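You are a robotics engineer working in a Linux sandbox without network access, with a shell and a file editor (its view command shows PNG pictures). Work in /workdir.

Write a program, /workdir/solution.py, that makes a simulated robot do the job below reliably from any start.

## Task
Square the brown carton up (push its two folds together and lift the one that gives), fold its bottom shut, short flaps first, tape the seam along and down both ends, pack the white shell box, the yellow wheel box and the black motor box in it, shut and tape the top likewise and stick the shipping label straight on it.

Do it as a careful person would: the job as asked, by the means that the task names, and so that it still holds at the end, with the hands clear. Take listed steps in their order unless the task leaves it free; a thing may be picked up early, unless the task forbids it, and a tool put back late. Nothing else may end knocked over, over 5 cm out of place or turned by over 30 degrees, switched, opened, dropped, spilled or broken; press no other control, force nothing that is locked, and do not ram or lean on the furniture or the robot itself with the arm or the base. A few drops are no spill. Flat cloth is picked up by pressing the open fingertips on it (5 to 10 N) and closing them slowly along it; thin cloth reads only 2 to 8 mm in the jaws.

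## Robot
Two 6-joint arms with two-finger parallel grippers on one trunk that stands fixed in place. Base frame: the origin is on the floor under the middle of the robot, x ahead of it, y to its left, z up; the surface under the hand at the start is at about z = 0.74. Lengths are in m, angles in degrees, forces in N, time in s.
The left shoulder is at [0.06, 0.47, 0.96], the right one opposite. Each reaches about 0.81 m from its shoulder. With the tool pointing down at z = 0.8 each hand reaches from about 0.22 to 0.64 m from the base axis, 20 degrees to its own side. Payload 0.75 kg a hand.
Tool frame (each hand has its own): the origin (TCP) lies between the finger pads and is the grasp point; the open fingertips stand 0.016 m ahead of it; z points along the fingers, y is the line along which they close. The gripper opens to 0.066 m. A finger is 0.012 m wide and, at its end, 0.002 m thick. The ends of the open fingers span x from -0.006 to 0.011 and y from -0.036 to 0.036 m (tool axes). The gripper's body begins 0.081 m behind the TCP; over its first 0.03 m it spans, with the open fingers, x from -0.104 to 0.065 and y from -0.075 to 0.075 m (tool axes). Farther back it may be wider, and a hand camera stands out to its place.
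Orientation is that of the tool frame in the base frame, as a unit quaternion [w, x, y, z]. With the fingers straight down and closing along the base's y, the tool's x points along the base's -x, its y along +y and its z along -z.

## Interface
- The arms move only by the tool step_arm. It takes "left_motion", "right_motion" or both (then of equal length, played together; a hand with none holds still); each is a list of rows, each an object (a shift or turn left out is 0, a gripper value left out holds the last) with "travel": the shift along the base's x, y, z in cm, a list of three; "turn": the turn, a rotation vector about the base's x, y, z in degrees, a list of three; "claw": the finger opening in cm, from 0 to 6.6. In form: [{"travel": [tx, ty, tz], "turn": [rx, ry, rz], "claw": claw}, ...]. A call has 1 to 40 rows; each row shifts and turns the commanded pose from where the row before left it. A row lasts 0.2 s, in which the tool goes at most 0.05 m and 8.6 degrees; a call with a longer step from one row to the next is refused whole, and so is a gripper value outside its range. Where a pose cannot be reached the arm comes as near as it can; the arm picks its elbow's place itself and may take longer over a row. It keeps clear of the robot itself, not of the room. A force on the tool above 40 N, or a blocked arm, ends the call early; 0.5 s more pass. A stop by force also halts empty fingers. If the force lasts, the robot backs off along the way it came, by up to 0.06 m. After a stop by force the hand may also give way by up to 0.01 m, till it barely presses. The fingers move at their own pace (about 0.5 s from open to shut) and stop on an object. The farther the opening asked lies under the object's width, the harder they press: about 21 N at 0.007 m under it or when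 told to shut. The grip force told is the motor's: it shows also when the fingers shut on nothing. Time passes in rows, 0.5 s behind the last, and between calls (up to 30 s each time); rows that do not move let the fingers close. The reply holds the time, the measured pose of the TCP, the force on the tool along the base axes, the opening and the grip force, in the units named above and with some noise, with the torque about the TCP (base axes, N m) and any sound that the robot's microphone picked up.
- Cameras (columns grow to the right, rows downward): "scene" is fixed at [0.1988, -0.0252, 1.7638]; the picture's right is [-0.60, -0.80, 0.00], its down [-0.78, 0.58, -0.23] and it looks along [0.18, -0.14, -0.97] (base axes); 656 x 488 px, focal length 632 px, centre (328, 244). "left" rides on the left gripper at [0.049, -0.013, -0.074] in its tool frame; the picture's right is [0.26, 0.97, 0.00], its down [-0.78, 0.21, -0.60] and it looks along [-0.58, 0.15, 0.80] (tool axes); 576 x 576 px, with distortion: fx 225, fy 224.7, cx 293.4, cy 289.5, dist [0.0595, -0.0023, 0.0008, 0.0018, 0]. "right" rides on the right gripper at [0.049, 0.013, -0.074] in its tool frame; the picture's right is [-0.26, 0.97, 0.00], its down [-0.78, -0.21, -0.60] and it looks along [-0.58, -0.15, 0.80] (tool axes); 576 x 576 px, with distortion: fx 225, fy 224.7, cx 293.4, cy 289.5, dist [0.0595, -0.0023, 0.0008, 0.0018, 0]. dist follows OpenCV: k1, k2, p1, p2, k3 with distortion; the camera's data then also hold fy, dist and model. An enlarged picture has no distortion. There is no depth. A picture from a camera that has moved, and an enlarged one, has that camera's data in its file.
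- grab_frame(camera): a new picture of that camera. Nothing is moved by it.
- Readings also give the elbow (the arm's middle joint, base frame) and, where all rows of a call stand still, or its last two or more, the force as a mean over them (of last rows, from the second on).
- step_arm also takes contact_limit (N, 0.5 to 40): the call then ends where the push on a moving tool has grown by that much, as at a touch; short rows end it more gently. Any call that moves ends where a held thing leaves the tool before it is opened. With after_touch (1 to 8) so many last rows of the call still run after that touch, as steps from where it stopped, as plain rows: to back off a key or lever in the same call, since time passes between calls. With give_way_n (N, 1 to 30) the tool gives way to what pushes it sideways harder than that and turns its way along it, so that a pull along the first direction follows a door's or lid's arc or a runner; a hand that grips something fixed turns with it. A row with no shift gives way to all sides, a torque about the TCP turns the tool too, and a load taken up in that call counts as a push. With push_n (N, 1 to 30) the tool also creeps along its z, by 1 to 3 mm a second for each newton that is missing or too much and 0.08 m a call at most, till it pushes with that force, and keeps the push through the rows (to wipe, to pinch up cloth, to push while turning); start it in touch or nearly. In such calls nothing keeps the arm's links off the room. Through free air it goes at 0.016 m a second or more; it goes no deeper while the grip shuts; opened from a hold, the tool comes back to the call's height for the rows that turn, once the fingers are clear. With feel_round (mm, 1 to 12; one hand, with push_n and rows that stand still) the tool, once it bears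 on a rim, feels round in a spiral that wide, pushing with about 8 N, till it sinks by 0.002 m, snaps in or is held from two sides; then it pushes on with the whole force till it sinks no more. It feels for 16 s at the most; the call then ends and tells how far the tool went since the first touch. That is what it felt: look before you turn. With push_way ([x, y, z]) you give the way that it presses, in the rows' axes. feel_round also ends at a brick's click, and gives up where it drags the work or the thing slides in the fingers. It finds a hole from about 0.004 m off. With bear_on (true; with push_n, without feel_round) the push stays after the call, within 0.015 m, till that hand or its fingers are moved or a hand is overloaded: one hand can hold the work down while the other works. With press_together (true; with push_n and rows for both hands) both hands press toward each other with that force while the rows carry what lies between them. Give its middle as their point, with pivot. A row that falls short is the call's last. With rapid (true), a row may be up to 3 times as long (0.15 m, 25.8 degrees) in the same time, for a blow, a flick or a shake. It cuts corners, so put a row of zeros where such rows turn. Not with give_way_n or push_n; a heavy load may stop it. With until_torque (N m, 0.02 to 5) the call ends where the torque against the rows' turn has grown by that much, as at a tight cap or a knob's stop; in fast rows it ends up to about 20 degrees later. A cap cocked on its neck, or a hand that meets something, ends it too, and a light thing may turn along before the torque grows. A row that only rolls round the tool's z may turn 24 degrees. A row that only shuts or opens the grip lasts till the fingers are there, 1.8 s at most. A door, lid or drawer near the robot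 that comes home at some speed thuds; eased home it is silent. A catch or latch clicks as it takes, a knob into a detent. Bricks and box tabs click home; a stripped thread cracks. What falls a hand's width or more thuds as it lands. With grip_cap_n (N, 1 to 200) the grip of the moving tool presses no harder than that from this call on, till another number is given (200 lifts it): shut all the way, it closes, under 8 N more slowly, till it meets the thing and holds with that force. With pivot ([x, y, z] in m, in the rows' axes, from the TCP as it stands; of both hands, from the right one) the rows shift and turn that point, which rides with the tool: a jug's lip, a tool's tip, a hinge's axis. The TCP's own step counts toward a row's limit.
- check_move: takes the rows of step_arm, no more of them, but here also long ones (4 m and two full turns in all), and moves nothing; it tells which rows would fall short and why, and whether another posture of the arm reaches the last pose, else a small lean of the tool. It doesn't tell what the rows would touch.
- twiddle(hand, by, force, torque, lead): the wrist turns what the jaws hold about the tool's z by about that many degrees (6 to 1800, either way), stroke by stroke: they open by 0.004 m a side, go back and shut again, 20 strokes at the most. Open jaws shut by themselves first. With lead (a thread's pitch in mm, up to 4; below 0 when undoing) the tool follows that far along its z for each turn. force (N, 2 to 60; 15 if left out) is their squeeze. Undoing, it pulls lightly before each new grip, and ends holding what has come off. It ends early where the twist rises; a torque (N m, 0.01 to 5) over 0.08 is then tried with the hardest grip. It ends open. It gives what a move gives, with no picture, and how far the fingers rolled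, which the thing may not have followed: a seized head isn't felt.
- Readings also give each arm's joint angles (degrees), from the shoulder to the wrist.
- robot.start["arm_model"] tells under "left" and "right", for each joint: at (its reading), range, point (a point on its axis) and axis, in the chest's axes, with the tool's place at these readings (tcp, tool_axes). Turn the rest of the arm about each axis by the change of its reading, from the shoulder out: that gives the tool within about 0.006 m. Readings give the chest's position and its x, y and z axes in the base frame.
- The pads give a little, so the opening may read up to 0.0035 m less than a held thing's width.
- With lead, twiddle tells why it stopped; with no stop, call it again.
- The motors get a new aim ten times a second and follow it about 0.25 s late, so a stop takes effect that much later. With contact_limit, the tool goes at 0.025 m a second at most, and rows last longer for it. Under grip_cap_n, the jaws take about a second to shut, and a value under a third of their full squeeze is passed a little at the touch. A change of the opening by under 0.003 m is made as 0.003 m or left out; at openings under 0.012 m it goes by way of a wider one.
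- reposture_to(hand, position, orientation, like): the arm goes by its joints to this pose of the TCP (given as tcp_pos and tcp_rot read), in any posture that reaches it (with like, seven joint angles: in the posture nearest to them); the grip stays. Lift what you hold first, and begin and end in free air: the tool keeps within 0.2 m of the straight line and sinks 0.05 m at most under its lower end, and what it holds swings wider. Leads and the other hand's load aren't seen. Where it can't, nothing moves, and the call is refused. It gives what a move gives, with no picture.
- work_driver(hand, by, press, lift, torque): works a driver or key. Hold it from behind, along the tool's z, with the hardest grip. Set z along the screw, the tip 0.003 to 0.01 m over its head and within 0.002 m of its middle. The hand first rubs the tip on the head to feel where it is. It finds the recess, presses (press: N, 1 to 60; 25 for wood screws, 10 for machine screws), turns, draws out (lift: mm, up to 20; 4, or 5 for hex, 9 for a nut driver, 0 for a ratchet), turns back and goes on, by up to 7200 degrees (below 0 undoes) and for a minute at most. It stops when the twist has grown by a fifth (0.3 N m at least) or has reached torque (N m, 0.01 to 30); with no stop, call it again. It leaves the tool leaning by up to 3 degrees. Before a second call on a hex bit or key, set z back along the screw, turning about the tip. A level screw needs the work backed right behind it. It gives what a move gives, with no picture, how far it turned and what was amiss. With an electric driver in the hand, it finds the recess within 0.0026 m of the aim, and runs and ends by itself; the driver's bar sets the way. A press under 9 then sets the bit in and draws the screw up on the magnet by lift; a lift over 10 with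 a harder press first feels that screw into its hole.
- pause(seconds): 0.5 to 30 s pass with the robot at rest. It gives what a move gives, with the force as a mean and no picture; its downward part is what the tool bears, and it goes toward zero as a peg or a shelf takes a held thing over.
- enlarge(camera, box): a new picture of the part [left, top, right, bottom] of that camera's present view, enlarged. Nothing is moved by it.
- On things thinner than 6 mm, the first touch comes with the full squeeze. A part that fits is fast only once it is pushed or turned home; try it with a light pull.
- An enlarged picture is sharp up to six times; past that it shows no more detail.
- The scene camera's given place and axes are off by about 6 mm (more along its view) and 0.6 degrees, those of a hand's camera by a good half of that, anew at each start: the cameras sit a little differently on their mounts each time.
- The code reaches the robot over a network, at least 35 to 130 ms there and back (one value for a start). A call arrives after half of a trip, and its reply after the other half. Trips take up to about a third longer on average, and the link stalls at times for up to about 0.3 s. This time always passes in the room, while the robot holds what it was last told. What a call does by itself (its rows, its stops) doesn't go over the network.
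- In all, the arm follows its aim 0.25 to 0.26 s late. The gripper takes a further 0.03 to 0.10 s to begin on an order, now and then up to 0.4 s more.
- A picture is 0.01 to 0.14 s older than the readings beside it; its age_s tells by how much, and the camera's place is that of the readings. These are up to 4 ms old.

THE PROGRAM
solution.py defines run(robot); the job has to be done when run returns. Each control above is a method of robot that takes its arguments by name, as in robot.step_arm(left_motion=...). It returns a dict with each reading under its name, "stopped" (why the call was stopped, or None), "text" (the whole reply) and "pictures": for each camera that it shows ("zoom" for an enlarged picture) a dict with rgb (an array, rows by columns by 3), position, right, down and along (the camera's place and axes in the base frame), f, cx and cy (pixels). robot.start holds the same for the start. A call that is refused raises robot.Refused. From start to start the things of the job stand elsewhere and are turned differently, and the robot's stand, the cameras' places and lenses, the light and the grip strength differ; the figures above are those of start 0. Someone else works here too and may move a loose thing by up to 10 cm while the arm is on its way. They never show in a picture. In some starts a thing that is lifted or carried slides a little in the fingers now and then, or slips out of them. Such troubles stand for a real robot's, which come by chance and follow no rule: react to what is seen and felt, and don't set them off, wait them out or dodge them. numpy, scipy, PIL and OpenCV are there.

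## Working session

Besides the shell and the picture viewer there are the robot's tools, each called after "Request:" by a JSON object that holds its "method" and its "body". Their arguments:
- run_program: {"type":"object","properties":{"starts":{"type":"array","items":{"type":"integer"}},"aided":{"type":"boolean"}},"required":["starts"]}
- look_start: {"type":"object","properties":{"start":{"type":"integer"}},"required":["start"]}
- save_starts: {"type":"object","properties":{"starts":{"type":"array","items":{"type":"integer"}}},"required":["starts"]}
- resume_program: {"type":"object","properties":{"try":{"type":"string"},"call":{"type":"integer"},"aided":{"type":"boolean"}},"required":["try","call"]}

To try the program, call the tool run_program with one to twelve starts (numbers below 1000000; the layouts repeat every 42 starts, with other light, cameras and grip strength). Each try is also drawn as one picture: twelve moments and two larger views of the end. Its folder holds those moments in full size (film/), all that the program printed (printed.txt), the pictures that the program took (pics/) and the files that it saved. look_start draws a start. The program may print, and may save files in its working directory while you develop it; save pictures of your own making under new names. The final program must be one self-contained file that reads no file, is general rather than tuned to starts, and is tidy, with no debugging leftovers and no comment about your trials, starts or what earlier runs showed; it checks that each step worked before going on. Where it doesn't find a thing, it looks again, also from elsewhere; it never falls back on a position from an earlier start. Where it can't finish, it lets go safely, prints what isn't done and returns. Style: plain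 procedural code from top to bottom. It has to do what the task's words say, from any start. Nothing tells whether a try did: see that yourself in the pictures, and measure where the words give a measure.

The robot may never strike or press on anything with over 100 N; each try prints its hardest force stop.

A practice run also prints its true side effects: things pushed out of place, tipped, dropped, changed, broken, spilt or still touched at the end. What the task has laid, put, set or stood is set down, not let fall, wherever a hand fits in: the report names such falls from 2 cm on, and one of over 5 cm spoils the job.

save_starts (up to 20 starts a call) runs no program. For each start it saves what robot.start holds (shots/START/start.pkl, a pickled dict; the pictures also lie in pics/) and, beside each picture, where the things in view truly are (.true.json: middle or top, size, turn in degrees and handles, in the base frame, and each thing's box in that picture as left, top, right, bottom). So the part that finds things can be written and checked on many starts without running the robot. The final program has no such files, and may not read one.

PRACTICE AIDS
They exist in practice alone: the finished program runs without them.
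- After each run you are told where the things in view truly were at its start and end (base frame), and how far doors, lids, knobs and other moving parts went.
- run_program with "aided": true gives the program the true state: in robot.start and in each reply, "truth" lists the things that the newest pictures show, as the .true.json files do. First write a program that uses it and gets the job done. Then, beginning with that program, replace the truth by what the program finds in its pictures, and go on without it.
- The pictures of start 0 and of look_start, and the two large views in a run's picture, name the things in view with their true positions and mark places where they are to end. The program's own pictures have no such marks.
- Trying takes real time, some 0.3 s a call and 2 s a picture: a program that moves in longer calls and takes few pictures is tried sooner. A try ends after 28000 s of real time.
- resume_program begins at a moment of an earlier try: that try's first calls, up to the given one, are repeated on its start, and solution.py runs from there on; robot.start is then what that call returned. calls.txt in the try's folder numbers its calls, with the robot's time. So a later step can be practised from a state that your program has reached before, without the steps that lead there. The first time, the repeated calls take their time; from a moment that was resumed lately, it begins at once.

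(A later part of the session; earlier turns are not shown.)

```bash
cd /workdir; cat dev/fit.py dev/shapes.py
```

```text
TURNS = 12  # directions in which edges are told apart
CUBE_EDGES = np.array([(i, i | bit) for i in range(8) for bit in (1, 2, 4) if not i & bit])
PLAIN = 51  # of 255: what a place without an edge scores on the whole
DICE = np.random.default_rng(0)


def corners(thing):
    return thing["centre"] + block(*[(-half, half) for half in thing["size"] / 2]) @ thing["axes"].T


def wired(solids):
    """A shape: its edges, and the bodies that may hide them."""
    bodies = np.array([corners(thing) for thing in solids])
    return bodies[:, CUBE_EDGES].reshape(-1, 2, 3), bodies


def hidden(eye, points, bodies):
    sides = bodies[:, [1, 2, 4]] - bodies[:, :1]
    inverse, margin = np.linalg.inv(sides), 0.0004 / np.linalg.norm(sides, axis=2)
    start = np.einsum("ni,nij->nj", eye - bodies[:, 0], inverse)
    way = np.einsum("pi,nij->pnj", points - eye, inverse) + 1e-9
    one, two = (margin - start) / way, (1 - margin - start) / way
    enter, leave = np.minimum(one, two).max(-1), np.maximum(one, two).min(-1)
    return ((enter < np.minimum(leave, 1)) & (leave > 0)).any(1)


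def edge_maps(pic):
    """How much each pixel looks like a straight edge, for each direction: sharp, and blurred in two steps."""
    if "edges" not in pic:
        light = np.log(pic["rgb"].astype(np.float32) + 15) @ np.complex64([0.3 + 0.8j, 0.5 + 0.4j, 0.2 - 1.2j])
        waves = fft.fft2(np.pad(light, 12, "edge"))
        v, u = np.meshgrid(*[np.float32(2 * np.pi * fft.fftfreq(n)) for n in waves.shape], indexing="ij", sparse=True)
        steps = []
        for angle in np.arange(TURNS) * 180 / TURNS:
            along, aside = u * cos(angle) + v * sin(angle), v * cos(angle) - u * sin(angle)
            kernel = aside * np.exp(-0.5 * np.minimum((3.2 * along) ** 2 + (0.85 * aside) ** 2, 30))
            steps.append(np.abs(fft.ifft2(waves * kernel))[12:-12, 12:-12])
        around = np.sqrt(cv2.GaussianBlur(sum(step ** 2 for step in steps) / TURNS, (0, 0), 2.5) + 0.004 ** 2)
        free = cv2.erode(pic["mask"], np.ones((5, 5), np.uint8)) > 0
        sharp = np.vstack([np.uint8(np.where(free, np.minimum(85 * step / around, 255), PLAIN)) for step in steps])
        pic["edges"] = [sharp] + [cv2.GaussianBlur(sharp, (0, 0), blur) for blur in (1.2, 2.5)]
    return pic["edges"]


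def traced(shape, x, spread, pic):
    """Pixels along the shape's visible edges, how they move with its numbers, and where their direction's map begins."""
    edges, bodies = shape(x)
    lengths = np.linalg.norm(np.diff(project(pic, edges), axis=1)[:, 0], axis=1)
    counts = np.where(np.linalg.norm(edges[:, 1] - edges[:, 0], axis=1) > 0.00355, np.minimum(lengths / 5 + 1, 60), 0).astype(int)
    which = np.repeat(np.arange(len(edges)), counts)
    share = ((np.arange(len(which)) - (np.cumsum(counts) - counts)[which] + 0.5) / counts[which])[:, None]

    def points(edges, onward=0.0):
        return edges[which, 0] + (share + onward) * (edges[which, 1] - edges[which, 0])

    pixels, (height, width) = project(pic, points(edges)), pic["mask"].shape
    seen = ((pixels > 2) & (pixels < [width - 2, height - 2])).all(1)
    seen[seen] = pic["mask"][tuple(pixels[seen, ::-1].astype(int).T)] > 0
    seen[seen] = ~hidden(pic["position"], points(edges)[seen], bodies)
    which, share, pixels = which[seen], share[seen], pixels[seen]
    slopes = np.zeros((len(spread), *pixels.shape))
    for k, step in enumerate(np.diag(spread)):
        slopes[k] = (project(pic, points(shape(x + 0.1 * step)[0])) - pixels) / 0.1
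    du, dv = (project(pic, points(edges, 0.01)) - pixels).T
    return pixels - 0.5, slopes, np.round(np.arctan2(dv, du) / np.pi * TURNS) % TURNS * height


def agreement(trace, pic, blur, steps):
    """For each step in the shape's numbers: how much of an edge there is at the traced pixels in all."""
    pixels, slopes, first_row = trace
    if not len(pixels):
        return np.zeros(len(steps))
    u, v = [np.float32(pixels[:, k]) + np.float32(steps) @ np.float32(slopes[..., k]) for k in (0, 1)]
    v = np.float32(first_row) + np.clip(v, 0, len(pic["mask"]) - 1)
    found = cv2.remap(edge_maps(pic)[blur], u, v, cv2.INTER_LINEAR, borderValue=PLAIN)
    return (found.sum(1, dtype=float) - PLAIN * len(pixels)) / 255


def fit(shape, guess, spread, pics):
    """The numbers, near the guess, with which a shape's edges match the pictures best; and how well they do, up to 1."""
    guess, spread = np.array(guess, float), np.array(spread, float)
    x = guess
    for scale, blur in ((1, 2), (0.4, 1), (0.15, 0)):
        traces = [traced(shape, x, spread, pic) for pic in pics]
        count = sum(len(trace[0]) for trace in traces) + 20

        def worth(steps):
            found = sum(agreement(trace, pic, blur, steps) for trace, pic in zip(traces, pics))
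            return found / count - 0.002 * np.sum((steps + (x - guess) / spread) ** 2, axis=1)

        steps = DICE.normal(size=(1500 if scale == 1 else 200, len(x))) * scale
        steps[0] = 0
        for shrink in 0.6 ** np.arange(1, 9):
            best = steps[np.argsort(-worth(steps))[:20]]
            mixed = DICE.choice(best[:8], 200) + 0.6 * (DICE.choice(best, 200) - DICE.choice(best, 200))
            jumps = DICE.normal(size=mixed.shape) * scale * np.where(DICE.random(mixed.shape) < 0.7 / len(x), 1, 0.2 * shrink)
            steps = np.vstack([best, mixed + jumps])
        quality, x = worth(best[:1])[0], x + best[0] * spread
    return x, quality


def match(shape, x, pics, blur=0):
    """How much of an edge the pictures show along a shape's visible edges, and at how many pixels it was looked for."""
    traces = [traced(shape, x, [], pic) for pic in pics]
    return sum(agreement(trace, pic, blur, np.zeros((1, 0)))[0] for trace, pic in zip(traces, pics)), sum(len(t[0]) for t in traces)


def plan_view(pics, centre, span):
    """The pictures laid over each other, as seen from far above; what lies at the centre's height is sharp."""
    size = np.round(np.array(span) / 0.001).astype(int)
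    plan = {"position": centre + 100 * UP, "right": heading(0), "down": heading(-90), "along": -UP, "f": 100 / 0.002,
            "cx": size[0] / 2, "cy": size[1] / 2}
    points = on_level(plan, np.stack(np.meshgrid(*map(np.arange, size)), -1) + 0.5, centre[2])
    total, weights = 0, 0.001
    for pic in pics:
        pixels, offset = np.float32(project(pic, points) - 0.5), pic["position"] - points
        free = cv2.erode(cv2.remap(pic["mask"], pixels, None, cv2.INTER_NEAREST), np.ones((9, 9), np.uint8))
        weight = cv2.blur(free, (9, 9)) * np.sqrt(pic["f"]) * np.maximum(offset[..., 2], 0) ** 2 / np.linalg.norm(offset, axis=-1) ** 3
        total, weights = total + weight[..., None] * cv2.remap(pic["rgb"], pixels, None, cv2.INTER_LINEAR), weights + weight
    return {**plan, "rgb": total / weights[..., None], "mask": np.uint8(weights > 500)}


def candidates(shape, centre, span, yaws, pics):
    """The likeliest places and bearings of a shape within this span of the centre."""
    points = shape([*centre, 0])[0].reshape(-1, 3)
    margin = np.linalg.norm((points - centre)[:, :2], axis=1).max()
    plan = plan_view(pics, level(centre, points[:, 2].max() - 0.002), np.add(span, margin))
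    steps = np.array(list(itertools.product(*[np.arange(-half, half, 0.004) for half in span])))
    scores = []
    for yaw in yaws:
        pixels, slopes, rows = traced(lambda xy: shape([*xy, centre[2], yaw]), centre[:2], [1, 1], plan)
        lengthwise = rows == round(-yaw / 180 * TURNS) % TURNS * len(plan["mask"])
        means = [agreement((pixels[part], slopes[:, part], rows[part]), plan, 1, steps) / (part.sum() + 1) for part in (lengthwise, ~lengthwise)]
        scores.append(np.minimum(*means) + 0.25 * sum(means))
    scores = np.array(scores)
    best, found = scores.max(0), []
    for _ in range(5):
        k = best.argmax()
        found.append([*(centre[:2] + steps[k]), centre[2], yaws[scores[:, k].argmax()]])
        best[np.linalg.norm(steps - steps[k], axis=1) < 0.015] = -1
    return found


BOARD = 0.0035


def carton_from(x, posture):
    """A carton's state from its numbers: place, bearing, the angle between its walls, and those of its flaps."""
    lying = posture == "lying"
    return {"middle": np.array(x[:3]) + lying * 0.075 * sin(x[4]) * UP, "axes": rot(UP, x[3]) @ rot([1, 0, 0], 90 * lying),
            "shear": x[4], "flaps": np.array(x[5:9])}


def carton_boards(carton, far=(0, 0, 0, 0)):
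    ways = np.array([[1.0, 0, 0], heading(carton["shear"])])
    parts = []
    for k, (side, way, width, half, gap) in enumerate(2 * [(0.11 * ways[0], ways[1], 0.15, 0.047, 0.008)]
                                                      + 2 * [(0.075 * ways[1], -ways[0], 0.22, 0.0512, 0.0055)]):
        out = (-1) ** k * np.array([way[1], -way[0], 0])
        middle = (-1) ** k * side + BOARD / 2 * out
        parts.append((middle, [way, out, UP], (width, BOARD, 2 * half)))
        for end, angle in ((UP, carton["flaps"][k]), (-UP, far[k])):
            onward, face = cos(angle) * end - sin(angle) * out, cos(angle) * out + sin(angle) * end
            parts.append((middle + half * end + 0.038 * onward, [way, face, onward], (width - gap, BOARD, 0.076)))
    return [solid(carton["middle"] + carton["axes"] @ centre, carton["axes"] @ np.transpose(axes), size) for centre, axes, size in parts]


def gun_shape(handle, axes):
    """The gun's handle, and the rings on its roll."""
    edges, bodies = wired([solid(handle + 0.005 * axes[:, 0], axes, (0.1275, 0.0216, 0.026))])
    circle = np.array([heading(angle) for angle in range(0, 361, 10)])
    rings = [handle + ([0.1295, 0.0265, height] + radius * arc) @ axes.T for radius, height, arc in (
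        (0.0546, 0.024, circle), (0.038, 0.024, circle), (0.0367, 0.024, circle), (0.014, 0.0285, circle[::2]),
        (0.0546, -0.024, circle[17:21]))]
    return np.vstack([edges] + [np.stack([ring[:-1], ring[1:]], 1) for ring in rings]), bodies


def solids_of(name, x):
    """The room that a thing takes up, by parts."""
    origin, axes = np.array(x[:3]), rot(UP, x[3])
    parts = {"feeder": {"label": ((0, 0, 0), (0.09, 0.06, 0.0002)), "feeder": ((0.0425, 0, -0.0385), (0.108, 0.118, 0.073))},
             "gun": {"handle": ((0.005, 0, 0), (0.13, 0.024, 0.03)), "roll": ((0.1295, 0.0265, 0), (0.1, 0.1, 0.058))}}
    return {part: solid(origin + axes @ offset, axes, size)
            for part, (offset, size) in parts.get(name, {name: ((0, 0, 0), BOX_SIZES.get(name))}).items()}


def shape_of(name):
    """A thing's shape, from its place and bearing."""
    if name == "gun":
        return lambda x: gun_shape(np.array(x[:3]), rot(UP, x[3]))
    if name == "flat":
        return lambda x: wired(carton_boards(carton_from([*x, 2, 0, 0, 0, 0], "lying")))
    return lambda x: wired(solids_of(name, x).values())
```

```bash
cd /workdir; cat dev/job.py dev/stubs.py dev/gundbg.py dev/dbg.py dev/x.py
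```

```text
class Trouble(Exception):
    """A step of the job can't be done."""


def need(result, why):
    if result is None or result is False:
        raise Trouble(why)
    return result


def get_bearings():
    views = dev_calibrate()
    survey(views)


def move_box(name, goals, height, **options):
    for _ in range(3):
        plan = take_box(name, goals, **options)
        if plan and put_box(name, *plan, height):
            return find_box(name, plan[0])
        search(name)
    raise Trouble(f"the {name} box can't be moved")


def parking(name):
    size = BOX_SIZES[name]
    centre = [*PARKING[name], PLATFORM["centre"][2] + (PLATFORM["size"][2] + size[2]) / 2]
    return [solid(centre, rot(UP, yaw), size) for yaw in (90, -90)]


def clear_table():
    waiting = list(BOX_SIZES)
    while waiting:
        name = need(next((name for name in waiting if plan_move(name, parking(name))), None), "no box can be reached")
        move_box(name, parking(name), 0.96)
        waiting.remove(name)


def see_lying():
    return find_carton(look(S["carton"]["middle"], 0.36, 32, 1.0, left=110, right=-110), "lying")


def square():
    goal, yaw = place_for_squaring()
    enough = min(0.7, suits_squaring(goal, yaw) - 0.25)
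    print("   goal", goal, yaw, suits_squaring(goal, yaw))
    flat = see_lying()
    for _ in range(4):
        middle, along = flat["middle"], flat["axes"][:, 0]
        if np.linalg.norm(middle - goal) < 0.03 and suits_squaring(middle, bearing(along)) > enough:
            break
        rest("left")
        drag_flat(middle, along, goal, yaw)
        S["carton"] = {**flat, "middle": level(goal, middle[2]), "axes": rot(UP, yaw - bearing(along)) @ flat["axes"]}
        flat = see_lying()
    mark("placed")
    for _ in range(3):
        square_up(flat["middle"], flat["axes"][:, 0], flat["shear"])
        flat = see_lying()
        if flat["shear"] > 80:
            return
    raise Trouble("the carton doesn't stay square")


def stand(tall):
    carton = S["carton"]
    along, _, front = carton["axes"].T
    edge = carton["middle"] + 0.075 * cos(carton["shear"]) * along + (0.075 * sin(carton["shear"]) + 0.0018) * UP + 0.0505 * front
    edge += 0.076 * (cos(carton["flaps"][2]) * front - sin(carton["flaps"][2]) * UP)
    rest("left")
    need(stand_up(edge, -front, tall), "the carton slipped")
    S["carton"] = {**carton, "middle": level(SPOT, TABLE + tall - 0.1265), "axes": rot(UP, SEAM)}
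    see_standing()


def see_standing(*hands):
    """The middle of the carton's rim, and the way that its seam runs."""
    rim = S["carton"]["middle"] + 0.0505 * UP
    sides = {"left": 90, "right": -90}
    pics = look(rim, 0.3, height=rim[2] + 0.14, **{hand: sides[hand] for hand in hands or HANDS})
    if hands:
        pics += look(rim, 0.3, height=rim[2] + 0.14, **{hand: sides[hand] + (-50 if hand == "right" else 60) for hand in hands})
    carton = find_carton(pics, "standing")
    return carton["middle"] + 0.0505 * UP, carton["axes"][:, 0]


def standing():
    return S["carton"]["middle"] + 0.0505 * UP, S["carton"]["axes"][:, 0]


def shut():
    crease_short_flaps(*standing())
    rim, seam = see_standing()
    need(catch_short_flaps(rim, seam) is None, "the flaps jammed")
    for hand in ("right", "left"):
        draw_out(hand, rim, seam)
        rim, seam = see_standing(hand)
        need(fold_long_flap(hand, rim, seam) is None, "a long flap jammed")
    untrim("right")
    shift("right", 0.07 * UP - 0.04 * across(seam))
    see_standing("right")


def tape():
    gun = S["gun_lying"]
    p, R = gun_hold(gun["centre"] + gun["axes"] @ [-0.094, -0.018, 0], gun["axes"][:, 0])
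    look(gun["centre"], 0.32, 25, 1.05, right=150)
    sight("right")
    travel({"right": (p + 0.12 * UP, R, 0.05)}, 1.05)
    handle, along = find_gun()
    need(take_gun(handle, along), "the gun slipped")
    see_gun()
    S["frame"] = standing()
    lay_tape(*standing())
    return_gun(handle, along)
    find_gun()
    see_standing()


def turn_over():
    goal = np.array([0.395, -0.105, TABLE + 0.0785])
    lay_over(*standing(), goal)
    S["carton"] = {**S["carton"], "middle": goal, "axes": rot(UP, SEAM) @ rot([1, 0, 0], 90), "flaps": np.zeros(4)}
    see_lying()
    stand(0.177)


def pack():
    spread_flaps(*standing())
    for name in ("black", "yellow", "white"):
        rim, seam = see_standing()
        move_box(name, berths(name, rim, seam), 1.0, hands=["right"], obstacles=boards(rim, seam, -max(S["carton"]["flaps"][2:])))
    raise_flaps(*see_standing())
    see_standing()


def stick_label():
    label = find_label(look(S["things"]["label"]["centre"], 0.22, 30, 1.0, left=180))
    ahead = label["axes"][:, 0]
    rim, seam = standing()
    middle = rim + 0.044 * across(seam) + 0.0035 * UP
    travel({"left": (label["centre"] - 0.07 * ahead + 0.012 * UP - pitched(25, ahead) @ TIP, pitched(25, ahead), 0.03),
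            "right": viewpoint("right", middle, -90, 0.24, 35)})
    label = find_label([sight("left")])
    take_label(label)
    find_label([sight("left")])
    lay_label(middle, seam, 0)
    label = find_label(look(middle, 0.22, 30, 0.95, left=110, right=-110))
    rest("left")
    press_label(level(label["centre"], middle[2]), seam)
    find_label(look(middle, 0.22, 30, 0.95, left=110, right=-110))


def body():
    steps = [get_bearings, clear_table, square, lambda: stand(0.253), shut, tape, turn_over, pack, shut, tape, stick_label]
    names = "bearings clear square stand shut tape turn pack shut2 tape2 label".split()
    try:
        for name, step in list(zip(names, steps))[names.index(globals().get("FIRST", "bearings")):]:
            S["step"] = name
            step()
            mark(name)
            if name == globals().get("LAST"):
                return
        rest(*HANDS)
        sight("scene")
    except (Trouble, S["robot"].Refused) as why:
        print("TROUBLE in", S["step"], why)
        sight("scene")

TRUE_NAMES={"white":"white shell box","yellow":"yellow wheel box","black":"black motor box","feeder":"label feeder","gun":"red tape gun","label":"shipping label"}
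def listed(name): return any(t["name"]==name for t in S["truth"])
def look_for(name,cams=("scene","right","left")):
    if listed(name): return T(name)
    for cam in cams:
        _raw_view(cam)
        if listed(name): return T(name)
    return None
def true_thing(name):
    t=look_for(TRUE_NAMES[name])
    if t is None: return None
    yaw=t["yaw"]+(90 if name=="label" else 0); old=S["things"].get(name)
    if name in BOX_SIZES and old is not None and heading(yaw)@old["axes"][:,0]<0: yaw+=180
    size=BOX_SIZES.get(name,{"feeder":np.array([0.12,0.118,0.075]),"gun":np.array([0.32,0.13,0.06]),"label":np.array([0.09,0.06,0.02])}.get(name))
    return solid(t["centre"],rot(UP,yaw),size)
def find_box(name,hand):
    pics=[sight(hand)]; t=true_thing(name); log_look("box",pics,S["things"].get(name),t,name=name)
    if t is None: print("box not listed",name); return S["things"][name]
    if np.linalg.norm(t["centre"]-S["things"][name]["centre"])>0.012: print("   box",name,"is off by",t["centre"]-S["things"][name]["centre"])
    S["things"][name]=t
    return t
def search(name):
    print("SEARCH",name); rest(*HANDS); _raw_view("scene"); S["things"][name]=true_thing(name) or S["things"][name]
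def find_label(pics):
    t=true_thing("label"); log_look("label",pics,S["things"].get("label"),t)
    if t: 
        tt=T("shipping label"); print("   label",t["centre"],"yaw %.0f seam %.1f"%(bearing(t["axes"][:,0]),bearing(S["carton"]["axes"][:,0])),tt["tilt"],tt["foot_top_z"]); S["things"]["label"]=t
    return S["things"]["label"]
def dev_calibrate():
    key="%.4f_%.4f_%.4f"%tuple(S["robot"].start["left_tcp_pos"]); f="/workdir/dev/out/calcache/%s.pkl"%key; views=[]
    if os.path.exists(f) and not globals().get("FRESH"): S["errors"]=pickle.load(open(f,"rb"))["errors"]; print("cached cal",key)
    else:
        views,doubt=calibrate(); pickle.dump(dict(errors=S["errors"],doubt=doubt,truth=S["truth"]),open("cal_%s.pkl"%key,"wb"))
    for h in HANDS: S["aim"][h]=pose(h); S["bent"][h]=None
    rest(*HANDS)
    for h in HANDS: reposture(h,*REST[h])
    return views
def survey(views):
    S["things"]={}
    pics=[{**corrected(v),"mask":v["mask"]} for v in views]+[sight(c) for c in ("scene","left","right")]
    for k in TRUE_NAMES:
        t=true_thing(k)
        if t is None:
            look(np.array([0.45,-0.45 if k=="gun" else 0.15,TABLE]),0.35,25,**{"right" if k=="gun" else "left":180}); t=true_thing(k)
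        if t: S["things"][k]=t
    g=S["things"].pop("gun"); S["gun_lying"]=g; A=g["axes"]; h=g["centre"]+A@[-0.094,-0.018,0]
    S["things"]["handle"]=solid(h,A,(0.13,0.024,0.03)); S["things"]["roll"]=solid(h+A@[0.13,0.027,0],A,(0.1,0.1,0.058))
    if not listed("brown carton left wall"): look(np.array([0.42,-0.15,TABLE]),0.35,25,right=-150)
    S["carton"]=true_carton("lying"); log_look("survey",pics,None,{**S["things"],"carton":S["carton"],"gun":g})
    print("survey",list(S["things"]))
def true_carton(posture):
    for cams in ((),("scene",),("right","left")):
        for cam in cams: _raw_view(cam)
        d={t["name"][13:]:T(t["name"]) for t in S["truth"] if t["name"].startswith("brown carton") and "centre" in t and "inside" not in t["name"]}
        th=[180-d[k]["now"] if k=="back wall" else d[k]["now"] for k in d if k.endswith(" wall") and "now" in d[k]]
        if len(d)>=4 and th: break
    th=np.mean(th) if th else S.get("carton",{"shear":2})["shear"]
    slope=np.array([cos(th),sin(th),0]); N={"left":np.cross(slope,UP),"front":np.array([0,1.,0])}; N["right"]=-N["left"]; N["back"]=-N["front"]
    O={"left":np.array([0.11,0,0]),"right":np.array([-0.11,0,0]),"front":0.075*slope,"back":-0.075*slope}
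    src=[];dst=[]
    for k,t in d.items():
        side=k.split()[0] if k else "front"; o=O[side]+0.0018*N[side]
        if k.endswith("flap"):
            z=UP if "bottom" in k else -UP; o=o+0.0505*z+0.038*(z*cos(t["now"])-N[side]*sin(t["now"]))
        src.append(o); dst.append(t["centre"])
    src=np.array(src,float); dst=np.array(dst); R=Rotation.align_vectors(dst-dst.mean(0),src-src.mean(0))[0].as_matrix(); m=dst.mean(0)-R@src.mean(0)
    global TRUE_POSE; TRUE_POSE=m,R
    if posture=="standing": sz=np.sign(R[2,2]); sx=np.sign(R[:,0]@heading(SEAM)); sy=sx*sz
    else: sy=np.sign(R[2,1]); sz=-np.sign(R[0,2]); sx=sy*sz
    A=R*[sx,sy,sz]; end="bottom" if sz>0 else "top"; far="top" if sz>0 else "bottom"
    order=(["left","right"][::int(sx)])+(["front","back"][::int(sy)])
    flaps=np.array([d[n+" "+end+" flap"]["now"] if n+" "+end+" flap" in d else np.nan for n in order])
    fars=[d[n+" "+far+" flap"]["now"] for n in order if n+" "+far+" flap" in d]
    X=unit(level(A[:,0],0)); B=np.column_stack([X,across(X),UP]) if posture=="standing" else np.column_stack([X,UP,-across(X)])
    return dict(middle=m,axes=B,shear=th if sx*sy>0 else 180-th,flaps=flaps,far=fars,tilt=np.linalg.norm(rotvec(A@B.T)))
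def find_carton(pics,posture):
    c=true_carton(posture); log_look("carton",pics,S["carton"],c,posture=posture)
    print("   %s %.3f %.3f %.3f brg %.1f th %.1f tilt %.1f"%(posture[:5],*c["middle"],bearing(c["axes"][:,0]),c["shear"],c["tilt"]),c["flaps"].round())
    c["flaps"]=np.where(np.isnan(c["flaps"]),np.nan_to_num(S["carton"]["flaps"]),c["flaps"]); S["carton"]=c
    return c
def find_gun():
    pics=[sight("right")]; t=look_for("red tape gun",("scene","left")) or T("red tape gun")
    log_look("gun",pics,S["gun_lying"],t); S["gun_lying"]=solid(t["centre"],rot(UP,t["yaw"]),S["gun_lying"]["size"])
    print("   gun",t["centre"],t["yaw"])
    return np.array(t["handles"][0]),heading(t["yaw"])
def gun_truth():
    """handle and axes u, v, w in the tool's frame from the truth (assumes v along the closing direction)"""
    t=T("red tape gun"); p,R=pose("right")
    c=np.array(t["centre"]); h=np.array(t["handles"][0])
    d=unit(c-h); w=unit(np.cross(d,-R[:,1]))
    u=rot(w,-10.7)@d; v=np.cross(w,u)
    return R.T@(h-p), R.T@np.column_stack([u,v,w])
def see_gun():
    pics=[sight("right")]
    if look_for("red tape gun",("scene","left")): S["gun"]=gun_truth(); log_look("held",pics,None,S["gun"],pose=pose("right"))
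    else: print("gun not seen")
def gl(tag):
    if not any(t["name"]=="red tape gun" for t in S["truth"]): print(tag,"gun not listed",file=SIDE); return
    rim,X=S["frame"]; p,R=pose("right"); h,G=gun_truth(); u=G[:,0]; L=np.column_stack([X,across(X),UP]); c=T("brown carton")
    print("%-8s"%tag,"roll",((p+R@(h+G@ROLLER)-rim)@L*1000).round().astype(int),"est",(roller_place(rim,X)*1000).round().astype(int),"pry %.1f piv %.1f"%(math.degrees(math.asin(u[1])),math.degrees(math.asin(u[2]))),
      "F",(force("right")@L).round().astype(int),"ease %.1f"%ease("right",p,R),file=SIDE)

np.set_printoptions(precision=3, suppress=True, linewidth=200)
CAM_IN_TOOL = {"left": (np.array([0.049, -0.013, -0.074]), np.array([[0.26, 0.97, 0], [-0.78, 0.21, -0.6], [-0.58, 0.15, 0.8]])),
               "right": (np.array([0.049, 0.013, -0.074]), np.array([[-0.26, 0.97, 0], [-0.78, -0.21, -0.6], [-0.58, -0.15, 0.8]]))}


def dbg_cam(camera):
    if camera == "scene":
        if "scene_cam" not in S:
            pics = S["robot"].start.get("pictures", {})
            S["scene_cam"] = pics["scene"] if "scene" in pics else picture("scene")
        return S["scene_cam"], (656, 488)
    p, R = pose(camera)
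    c, A = CAM_IN_TOOL[camera]
    return dict(position=p + R @ c, right=R @ A[0], down=R @ A[1], along=R @ A[2], f=225., cx=293., cy=289., dist=[.0595, -.0023, 0, 0, 0]), (576, 576)


def zoom_at(camera, point, size):
    pic, (w, h) = dbg_cam(camera)
    c = project(pic, point)
    half = size / 2 * pic["f"] / np.dot(np.asarray(point) - pic["position"], pic["along"])
    hx, hy = min(half * w / h, w / 2), min(half, h / 2)
    c = np.clip(c, [hx, hy], [w - hx, h - hy])
    box = [int(c[0] - hx), int(c[1] - hy), int(c[0] + hx), int(c[1] + hy)]
    return note(S["robot"].enlarge(camera=camera, box=box))["pictures"]["zoom"]


SHIFT=np.array([-0.005,0,0])
def T(name):
    for t in S.get("truth", []):
        if t["name"] == name:
            t=dict(t)
            for k in ("centre","handles","pivot"):
                if k in t: t[k]=np.array(t[k])+SHIFT
            S.setdefault("seen", {})[name] = t
            return t
    return S.get("seen", {}).get(name)


def show(tag="", hands=HANDS):
    out = "%-14s t=%.1f" % (tag, S["last"]["t"])
    for h in hands:
        p, R = pose(h)
        a, A = S["aim"][h]
        out += " | %s p=%s e=%s r=%s F=%s o=%.4f" % (h[0], p, np.round((p - a) * 1000).astype(int), np.round(rotvec(R @ A.T), 1), np.round(force(h), 1), opening(h))
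    print(out, S["last"]["stopped"] or "")


def carton_state(tag=""):
    out = []
    for t in S.get("truth", []):
        n = t["name"]
        if n == "brown carton":
            out.insert(0, "c=%s yaw=%s tilt=%s" % (t["centre"], t["yaw"], t["tilt"]))
        elif n.startswith("brown carton") and "now" in t:
            w = n.split()[2:]
            out.append("%s=%.1f" % ("".join(x[0] for x in w[:2]) if w[1] != "wall" else w[0][0] + "W", t["now"]))
    print("   ", tag, " ".join(out[:1] + sorted(out[1:])))


def sd(x): return math.sin(math.radians(x))
def cd(x): return math.cos(math.radians(x))
def P(name): return np.array(T("brown carton " + name)["centre"])
def A_(name):
    t = T("brown carton " + name)
    return t["now"] if t else None


import pickle, glob, copy, os, sys
LOG = []


class Counted:
    def __init__(self, robot):
        self._r = robot
        self.start = robot.start
        self.Refused = robot.Refused
        self.n = 0

    def snap(self):
        if "last" in S and "aim" in S:
            keep = {k: v for k, v in S.items() if k not in ("robot", "last", "truth", "scene_cam")}
            LOG.append((self.n, S["last"]["t"], np.r_[S["last"]["left_tcp_pos"], S["last"]["right_tcp_pos"]], pickle.dumps(keep)))

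    def __getattr__(self, name):
        f = getattr(self._r, name)
        def call(**kw):
            self.snap()
            r = f(**kw)
            self.n += 1
            text = r.get("text", "") if isinstance(r, dict) else str(r)
            open("texts.txt", "a").write("--- %d %s\n%s\n" % (self.n, name, text))
            if name not in ("grab_frame", "enlarge", "check_move"):
                odd = [l for l in text.splitlines() if not l.startswith(("t:", "left_", "right_", "chest", "truth", "stops so", "left joints", "right joints"))]
                if odd:
                    print("  !! call", self.n, " / ".join(odd)[:220])
            return r
        return call


def mark(name):
    print("## MARK", name, "call", S["robot"].n, "t=%.1f" % S["last"]["t"])


def run(robot):
    r = Counted(robot)
    begin(r)
    t = robot.start["t"]
    if t > 0.5:
        here = np.r_[robot.start["left_tcp_pos"], robot.start["right_tcp_pos"]]
        best = None
        for f in glob.glob("/workdir/runs/*/aims.pkl"):
            for n, tt, pp, keep in pickle.load(open(f, "rb")):
                d = abs(tt - t) + 100 * np.linalg.norm(pp - here)
                if best is None or d < best[0] - 1e-9 or (d < best[0] + 1e-9 and f == best[3]):
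                    best = (d, n, keep, f)
        if best and best[0] < 1.0:
            old = pickle.loads(best[2])
            if "told" not in old:
                old["told"] = old.pop("aim")
            S.update(old)
            for t in S.get("things",{}).values():
                if "axes" not in t: t["axes"]=rot(UP,t["yaw"])
            if "errors" not in old:
                S["errors"]=pickle.load(open("/workdir/dev/out/cal31.pkl","rb"))[1]
                for h in HANDS:
                    q=solve_arm(h,*S["aim"][h],flipped(h)); S["aim"][h]=arm_pose(h,q+S["errors"][h][6:])
                    if S["bent"][h] is not None: S["bent"][h]=S["bent"][h]+S["errors"][h][6:]
            r.n = globals().get("RESUME", best[1])
            print("restored", best[3][14:17], "call", best[1])
        else:
            print("no saved aim")
    try:
        body()
    except Exception:
        import traceback; print(traceback.format_exc())
    finally:
        r.snap()
        pickle.dump(LOG, open("aims.pkl", "wb")); pickle.dump(VIEWS, open("views.pkl", "wb"))
        print("## END call", r.n)
        open("log.txt","w").write(LOGF.getvalue()); open("side.txt","w").write(SIDE.getvalue())
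        builtins.print("\n".join(LOGF.getvalue().splitlines()[-globals().get("TAIL",3):]))


def tube():
    """Standing carton from the truth: middle of the footprint, long-wall direction a, b, wall angle."""
    c = T("brown carton")
    a = rot(UP, c["yaw"])[:, 0]
    b = np.cross(UP, a)
    th = 90.0
    for t in S["truth"]:
        if t["name"].endswith(" wall") and "now" in t:
            th = 180 - t["now"] if "back" in t["name"] else t["now"]
    m = np.array(c["centre"]) + 0.0018 * b + 0.075 * (a * cd(th) + b * sd(th))
    m[2] = 0.0
    return m, a, b, th


def st(t,hands=HANDS):
    print("%-9s"%t," ".join("%s e=%s F=%s"%(h[0],(miss(h)*1000).round().astype(int),force(h).round().astype(int)) for h in hands),end="")
    c=T("brown carton")
    if c is None: print(); return
    out=["c=%.3f,%.3f,%.3f y=%.0f t=%.0f"%(*c["centre"],c["yaw"],c["tilt"])]
    for n in FLAPS_SHOWN:
        f=T("brown carton "+n)
        if f and "now" in f and any(t["name"]==f["name"] for t in S["truth"]): out.append("%s=%.0f"%("".join(w[0] for w in n.split()[:2]),f["now"]))
    print(" |"," ".join(out))
FLAPS_SHOWN=["left wall","left bottom flap","right bottom flap","front bottom flap","back bottom flap"]

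def see(name):
    for cam in ("scene","right","left",None):
        if any(t["name"]==name for t in S.get("truth",[])): return True
        if cam: raw_view(cam)
    return False

VIEWS=[]
_raw_view=raw_view
def log_look(kind,pics,guess,true,**more):
    pics=[{**p,"rgb":cv2.imencode(".png",p["rgb"])[1],"mask":cv2.imencode(".png",p["mask"])[1]} for p in pics]
    VIEWS.append(copy.deepcopy(dict(kind=kind,call=S["robot"].n,step=S.get("step"),pics=pics,guess=guess,true=true,truth=S.get("truth"),things=S.get("things"),carton=S.get("carton"),
        poses={h:(*pose(h),opening(h)) for h in HANDS},**more)))
import builtins,io
SIDE=io.StringIO()
def print(*a,file=None,**k):
    builtins.print(*a,file=SIDE,**k)
    if file is None: builtins.print(*a,file=LOGF,**k)
LOGF=io.StringIO()
FRESH=False; TAIL=2
```

```bash
cd /workdir; cat dev/kin.py dev/plan.py dev/cal.py dev/look.py
```

```text
SHOULDER = {"left": np.array([0.06, 0.47, 0.96]), "right": np.array([0.06, -0.47, 0.96])}
UPPER_ARM, UPPER_BEND, FOREARM, HAND_LENGTH = 0.3059, 11.15, 0.3, 0.1997
FRICTION = np.array([0.18, 0.8, 0.45, 0.21, 0.28, 0.2])  # degrees by which each joint trails its command
YIELD = np.array([0.25, 0.22, 0.3, 1.3, 0.55, 5.5])  # degrees by which each joint gives per N m
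RANGES = np.array([[-175, 175], [-104, 70], [2, 178], [-175, 175], [-105, 126], [-175, 175]], float)


def solve_arm(hand, p, R, flip=False):
    """The six joint angles for a tool pose, or None where the wrist is out of reach."""
    side = 1 if hand == "right" else -1
    d = np.asarray(p) - HAND_LENGTH * R[:, 2] - SHOULDER[hand]
    span = np.linalg.norm(d)
    if not 0.05 < span < UPPER_ARM + FOREARM - 1e-4:
        return None
    pan = math.degrees(math.atan2(d[1], d[0]))
    rise = math.degrees(math.asin(d[2] / span))
    upper = rise + math.degrees(math.acos((UPPER_ARM ** 2 + span ** 2 - FOREARM ** 2) / (2 * UPPER_ARM * span)))
    fore = rise - math.degrees(math.acos((FOREARM ** 2 + span ** 2 - UPPER_ARM ** 2) / (2 * FOREARM * span)))
    lean = 90 - UPPER_BEND - upper
    M = (rot(UP, pan) @ rot([0, 1, 0], -fore)).T @ R
    bend = math.degrees(math.acos(np.clip(M[0, 2], -1, 1)))
    roll = math.degrees(math.atan2(M[1, 2], -M[2, 2]))
    if flip:
        bend, roll = -bend, roll - math.copysign(180, roll)
    N = (rot([1, 0, 0], roll) @ rot([0, 1, 0], bend)).T @ M
    twist = math.degrees(math.atan2(N[2, 1], N[1, 1]))
    return np.array([side * pan, lean, 90 - fore - lean, side * roll, bend, side * twist])


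def within_reach(hand, p, R, span=0.585):
    """The place, drawn in toward the shoulder where it would stretch the arm too far."""
    wrist = p - HAND_LENGTH * R[:, 2] - SHOULDER[hand]
    return p - unit(wrist) * max(0.0, np.linalg.norm(wrist) - span)


def arm_pose(hand, q):
    side = 1 if hand == "right" else -1
    pan = side * q[0]
    upper, fore = math.radians(90 - UPPER_BEND - q[1]), math.radians(90 - q[1] - q[2])
    out = UPPER_ARM * math.cos(upper) + FOREARM * math.cos(fore)
    up = UPPER_ARM * math.sin(upper) + FOREARM * math.sin(fore)
    R = (rot(UP, pan) @ rot([0, 1, 0], -math.degrees(fore)) @ rot([1, 0, 0], side * q[3]) @ rot([0, 1, 0], q[4])
         @ rot([1, 0, 0], side * q[5]) @ rot([0, 1, 0], 90))
    return SHOULDER[hand] + out * heading(pan) + up * UP + HAND_LENGTH * R[:, 2], R


def exerting(hand, p, R, *loads):
    """The pose to aim at, so that the soft arm stands at this one while it exerts forces at points (tool axes)."""
    q = solve_arm(hand, p, R, flipped(hand))
    if q is None:
        return p, R
    torques = np.zeros(6)
    for joint, step in enumerate(np.eye(6) * 0.01):
        moved, turned = arm_pose(hand, q + step)
        torques[joint] = sum(push @ (moved - p + (turned - R) @ point) for push, point in loads) / math.radians(0.01)
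    return arm_pose(hand, q + YIELD * torques)


PLATFORM = {"centre": np.array([-0.02, 0.0, 0.803]), "axes": np.eye(3), "size": np.array([0.4, 1.2, 0.06])}
TABLE = 0.74
REST = {"left": (np.array([0.3, 0.42, 1.1]), slant(0, 10)), "right": (np.array([0.3, -0.42, 1.1]), slant(0, 10))}


def sin(degrees):
    return math.sin(math.radians(degrees))


def cos(degrees):
    return math.cos(math.radians(degrees))


def across(v):
    return np.cross(UP, v)


def level(point, z):
    return np.array([point[0], point[1], z])


def solid(centre, axes, size):
    return {"centre": np.asarray(centre, float), "axes": axes, "size": np.asarray(size, float)}


def block(xs, ys, zs):
    return np.array([[x, y, z] for z in zs for y in ys for x in xs])


def hand_bodies(width):
    """The gripper's parts, each as eight corners in the tool's axes."""
    bodies = [block((-0.018, 0.018), (-0.077, 0.077), (-0.097, -0.072)),
              block((0.046, 0.072), (-0.026, 0.026), (-0.088, -0.064)),
              block((-0.105, -0.03), (-0.023, 0.023), (-0.15, -0.102)),
              block((-0.035, 0.03), (-0.04, 0.04), (-0.24, -0.097))]
    for side in (1, -1):
        tip, knuckle, root = [block((-half, half), (side * width / 2, side * (width / 2 + thick)), [z]) for half, thick, z
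                              in ((0.007, 0.002, 0.016), (0.027, 0.024, -0.044), (0.027, 0.024, -0.072))]
        bodies += [np.vstack([tip, knuckle]), np.vstack([knuckle, root])]
    return bodies


def filled(corners, n=5):
    """Points all through a body of eight corners."""
    ends = np.stack([np.linspace(1, 0, n), np.linspace(0, 1, n)], 1)
    return np.einsum("ia,jb,kc,abcx->ijkx", ends, ends, ends, corners.reshape(2, 2, 2, 3)).reshape(-1, 3)


def distance_to(thing, points):
    outside = np.abs((points - thing["centre"]) @ thing["axes"]) - thing["size"] / 2
    return np.linalg.norm(np.maximum(outside, 0), axis=-1) + np.minimum(outside.max(-1), 0)


def room(place, things, table=True):
    """The least gap between a hand, at a pose and opening, and these things."""
    p, R, width = place
    points = p + np.vstack([filled(body) for body in hand_bodies(width)]) @ R.T
    return min(points[:, 2].min() - TABLE if table else 1, *(distance_to(thing, points).min() for thing in [PLATFORM, *things]))


def ease(hand, p, R):
    """How well an arm can take a pose: 1 with room to spare, under 0 not at all."""
    q = solve_arm(hand, p, R)
    if q is None:
        return -1.0
    span = np.linalg.norm(p - HAND_LENGTH * R[:, 2] - SHOULDER[hand])
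    return min(1.0, (0.595 - span) / 0.04, (min((q - RANGES[:, 0]).min(), (RANGES[:, 1] - q).min()) - 5) / 15,
               (q[4] - 12) / 15)


def others(*names):
    return [thing for name, thing in S["things"].items() if name not in names]


def travel(goals, height=1.0):
    """Takes the hands up, over whatever stands on the table, and down to these poses."""
    def above(hand, p, R, *_):
        return within_reach(hand, level(p, max(p[2], height)), R), R

    rises = {hand: above(hand, *S["aim"][hand]) for hand in goals}
    untrim(*goals)
    claw = {hand: goal[2] for hand, goal in goals.items() if len(goal) > 2}
    ways = {hand: [rises[hand]] + swing_way(hand, rises[hand], above(hand, *goal)) + [goal[:2]] for hand, goal in goals.items()}
    stopped = follow(ways, claw=claw, speed=0.22, spin=42)
    if not stopped:
        settle(*goals)
    return stopped


def rest(*hands):
    away = {hand: REST[hand] for hand in hands if np.linalg.norm(S["aim"][hand][0] - REST[hand][0]) > 0.01}
    if away:
        travel(away)


def finger_outlines(hand):
    """Corner points of both fingers, as they stand now, and of their rail."""
    p, R = pose(hand)
    outlines = []
    for side in (1, -1):
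        corners = [[x * half, side * (opening(hand) / 2 + out), 0.018 - back] for x in (1, -1)
                   for back, half, outs in ((0, 0.009, (-0.002, 0.004)), (0.06, 0.029, (-0.002, 0.026)),
                                            (0.085, 0.029, (-0.002, 0.026))) for out in outs]
        outlines.append(p + np.array(corners) @ R.T)
    return outlines + [p + block((-0.02, 0.02), (-0.08, 0.08), (-0.07, -0.066)) @ R.T]


def free_of(pic, outlines):
    """Mask of the pixels that none of these convex bodies hides."""
    mask = np.full(pic["rgb"].shape[:2], 255, np.uint8)
    for corners in outlines:
        shares = np.linspace(0, 1, 9)[:, None, None, None]
        points = (corners[:, None] * shares + corners[None] * (1 - shares)).reshape(-1, 3)
        offset = points - pic["position"]
        points = points[offset @ pic["along"] > 0.3 * np.linalg.norm(offset, axis=1)]
        if len(points) > 2:
            cv2.fillConvexPoly(mask, cv2.convexHull(np.round(project(pic, points)).astype(np.int32)), 0)
    return mask


def landmarks(pic, mask):
    """Unit rays to the picture's corner-like spots, and their descriptions."""
    height, width = mask.shape
    axes = np.array([pic["right"], pic["down"], pic["along"]])
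    border = rays(pic, [[0, pic["cy"]], [width, pic["cy"]], [pic["cx"], 0], [pic["cx"], height]]) @ axes.T
    border = 1.08 * border[:, :2] / (np.linalg.norm(border, axis=1) + 1)[:, None]
    step = 1 / (3.2 * pic["f"])

    def directions(u, v):
        return np.stack([2 * u, 2 * v, 1 - u * u - v * v], -1) / (1 + u * u + v * v)[..., None] @ axes

    grid = np.meshgrid(np.arange(border[0, 0], border[1, 0], step), np.arange(border[2, 1], border[3, 1], step))
    source = (project(pic, pic["position"] + directions(*grid)) - 0.5).astype(np.float32)
    grey = cv2.remap(cv2.cvtColor(pic["rgb"], cv2.COLOR_RGB2GRAY), source, None, cv2.INTER_CUBIC,
                     borderMode=cv2.BORDER_REPLICATE)
    allowed = cv2.erode(cv2.remap(mask, source, None, cv2.INTER_NEAREST), np.ones((11, 11), np.uint8))
    spots, descriptions = cv2.SIFT_create(1500, contrastThreshold=0.015, enable_precise_upscale=True) \
        .detectAndCompute(grey, allowed)
    if len(spots) < 2:
        return np.zeros((0, 3)), np.zeros((0, 128), np.float32)
    at = np.array([spot.pt for spot in spots]) * step + [border[0, 0], border[2, 1]]
    return directions(at[:, 0], at[:, 1]), np.sqrt(descriptions / descriptions.sum(1, keepdims=True))


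def ray_gap(a, b, base):
    """The angle by which two rays, from places that lie base apart, miss each other."""
    across = np.sum(np.cross(base, a) ** 2 + np.cross(base, b) ** 2, axis=-1)
    return np.degrees(np.sum(np.cross(a, b) * base, axis=-1) / np.sqrt(across + 1e-12))


def pair_up(views):
    """Landmarks that two views share: the views' numbers and both rays."""
    pairs = []
    for i, one in enumerate(views):
        for j, two in enumerate(views[:i]):
            base = two["pic"]["position"] - one["pic"]["position"]
            if np.linalg.norm(base) < 0.03 or min(len(one["rays"]), len(two["rays"])) < 2:
                continue
            distance = np.sqrt(np.maximum(2 - 2 * one["looks"] @ two["looks"].T, 0))
            best = distance.argmin(1)
            nearest = np.partition(distance, 1, axis=1)
            a, b = one["rays"], two["rays"][best]
            keep = (nearest[:, 0] < 0.8 * nearest[:, 1]) & (distance.argmin(0)[best] == np.arange(len(best)))
            keep &= (np.abs(ray_gap(a, b, base)) < 10) & ((a - b) @ unit(base) > -0.15)
            pairs += [(i, j, *both) for both in zip(a[keep], b[keep])]
    return [np.array(column) for column in zip(*pairs)]


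def camera_error(view, errors):
    """The true place of a view's camera, and the turn from its told axes to the true ones."""
    position, mount = view["pic"]["position"], errors[view["camera"]]
    if view["camera"] == "scene":
        return position + mount[:3], from_rotvec(mount[3:6])
    (p, R), (q, Q) = arm_pose(view["camera"], view["joints"]), arm_pose(view["camera"], view["joints"] + mount[6:])
    return q + Q @ (R.T @ (position - p) + mount[:3]), Q @ from_rotvec(mount[3:6]) @ R.T


def fit_errors(views):
    """How far the joints' zeros and the cameras' mounts are off, from landmarks seen in several views."""
    first, second, a, b = pair_up(views)
    mount, arm = [0.002] * 3 + [0.25] * 3, [2.0, 1.5, 1.5, 3.0, 3.0, 3.0]
    spread = np.array((mount + arm) * 2 + [0.006] * 3 + [0.5] * 3 + ([0.0005] * 3 + [0.08] * 3) * len(views))

    def errors(x):
        return dict(zip(HANDS + ("scene",), np.split((x * spread)[:30], [12, 24])))

    def cameras(x):
        found = [camera_error(view, errors(x)) for view in views]
        own = (x * spread)[30:].reshape(-1, 6)
        return np.array([c[0] for c in found]) + own[:, :3], from_rotvec(own[:, 3:]) @ np.array([c[1] for c in found])

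    def gaps(x):
        places, turns = cameras(x)
        return ray_gap(np.einsum("nij,nj->ni", turns[first], a), np.einsum("nij,nj->ni", turns[second], b),
                       places[second] - places[first])

    x = np.zeros(len(spread))
    for tolerance in (4, 3, 2, 1.4, 1, 0.7, 0.5, 0.35, 0.25, 0.18, 0.15, 0.15, 0.15):
        free = 30 if tolerance > 0.3 else len(x)
        gap = gaps(x)
        slopes = np.column_stack([(gaps(x + 1e-3 * e) - gap) / 1e-3 for e in np.eye(len(x))[:free]])
        weight = 1 / (1 + (gap / tolerance) ** 2) ** 2 / tolerance ** 2
        firmness = slopes.T @ (slopes * weight[:, None]) + np.eye(free)
        x[:free] -= np.linalg.solve(firmness, slopes.T @ (weight * gap) + x[:free])
    doubt = dict(zip(HANDS + ("scene",), np.split(np.sqrt(np.diag(np.linalg.inv(firmness)))[:30] * spread[:30], [12, 24])))

    return errors(x), doubt


LOOKOUTS = [(0.33, -0.20, 1.05, 30, 10, 0), (0.30, -0.16, 1.15, 5, 40, -35), (0.40, -0.15, 1.0, 30, 35, 40),
            (0.44, -0.30, 0.98, 70, 50, 10), (0.30, -0.36, 1.02, 20, 30, -60), (0.40, -0.2, 1.05, 100, 10, 60),
            (0.47, -0.2, 1.2, 40, 45, 0), (0.25, -0.25, 0.98, -10, 20, -30), (0.28, -0.5, 1.12, 0, 10, 0)]


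def calibrate():
    """Looks at the table from many sides, and learns from that how far the arms' readings are off."""
    views = []
    for x, y, z, toward, tilt, roll in LOOKOUTS:
        goals = {"right": (np.array([x, y, z]), slant(toward, tilt, roll)),
                 "left": (np.array([x, -y, z]), slant(-toward, tilt, -roll))}
        follow({hand: swing_way(hand, S["aim"][hand], goal) for hand, goal in goals.items()}, speed=0.22, spin=42)
        for hand in HANDS:
            views.append(raw_view(hand))
            views[-1]["mask"] = free_of(views[-1]["pic"], finger_outlines(hand))
    views.append(raw_view("scene"))
    middle = project(views[-1]["pic"], [0.42, 0, TABLE])
    corner = np.clip(middle - [164, 122], 0, [328, 244])
    views.append(raw_view("scene", [*corner, *(corner + [328, 244])]))
    for view in views:
        view["rays"], view["looks"] = landmarks(view["pic"], view.setdefault("mask", free_of(view["pic"], [])))
    S["errors"], doubt = fit_errors(views)
    return views, doubt


CAMERA = np.array([0.049, 0.0, -0.074])  # in the tool's axes


def viewpoint(hand, target, side, distance, slope):
    """A pose from which the hand's camera sees a point clear of the fingers, from about that bearing."""
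    def pose_from(turn, flatter):
        R = slant(side + turn + 180, slope + flatter - 12)
        return target + distance * (sin(slope + flatter) * heading(side + turn) + cos(slope + flatter) * UP) - R @ CAMERA, R, 0.066

    def worth(choice):
        return min(0.6, ease(hand, *pose_from(*choice)[:2])) - abs(choice[0]) / 200 - choice[1] / 80

    return pose_from(*max(itertools.product(range(-180, 180, 10), (0, 8, 16, 24)), key=worth))


def sight(camera):
    """A new picture, with a mask of what the robot doesn't hide in it."""
    pic = picture(camera)
    return {**pic, "mask": free_of(pic, robot_outlines(camera))}


def robot_outlines(camera):
    outlines = [] if camera == "scene" else finger_outlines(camera)
    for hand in set(HANDS) - {camera}:
        p, R = pose(hand)
        outlines += [p + (1.1 * body - 0.1 * body.mean(0)) @ R.T for body in hand_bodies(opening(hand))]
        knots = [p - HAND_LENGTH * R[:, 2], np.array(S["last"][hand + "_elbow"]), SHOULDER[hand]]
        cube = block(*[(-0.045, 0.045)] * 3)
        outlines += [np.vstack([one + cube, two + cube]) for one, two in zip(knots, knots[1:])]
    return outlines


def look(target, distance, slope=42, height=1.05, **sides):
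    """Pictures of a point, taken by these hands from these bearings."""
    travel({hand: viewpoint(hand, target, side, distance, slope) for hand, side in sides.items()}, height)
    return [sight(hand) for hand in sides]
```

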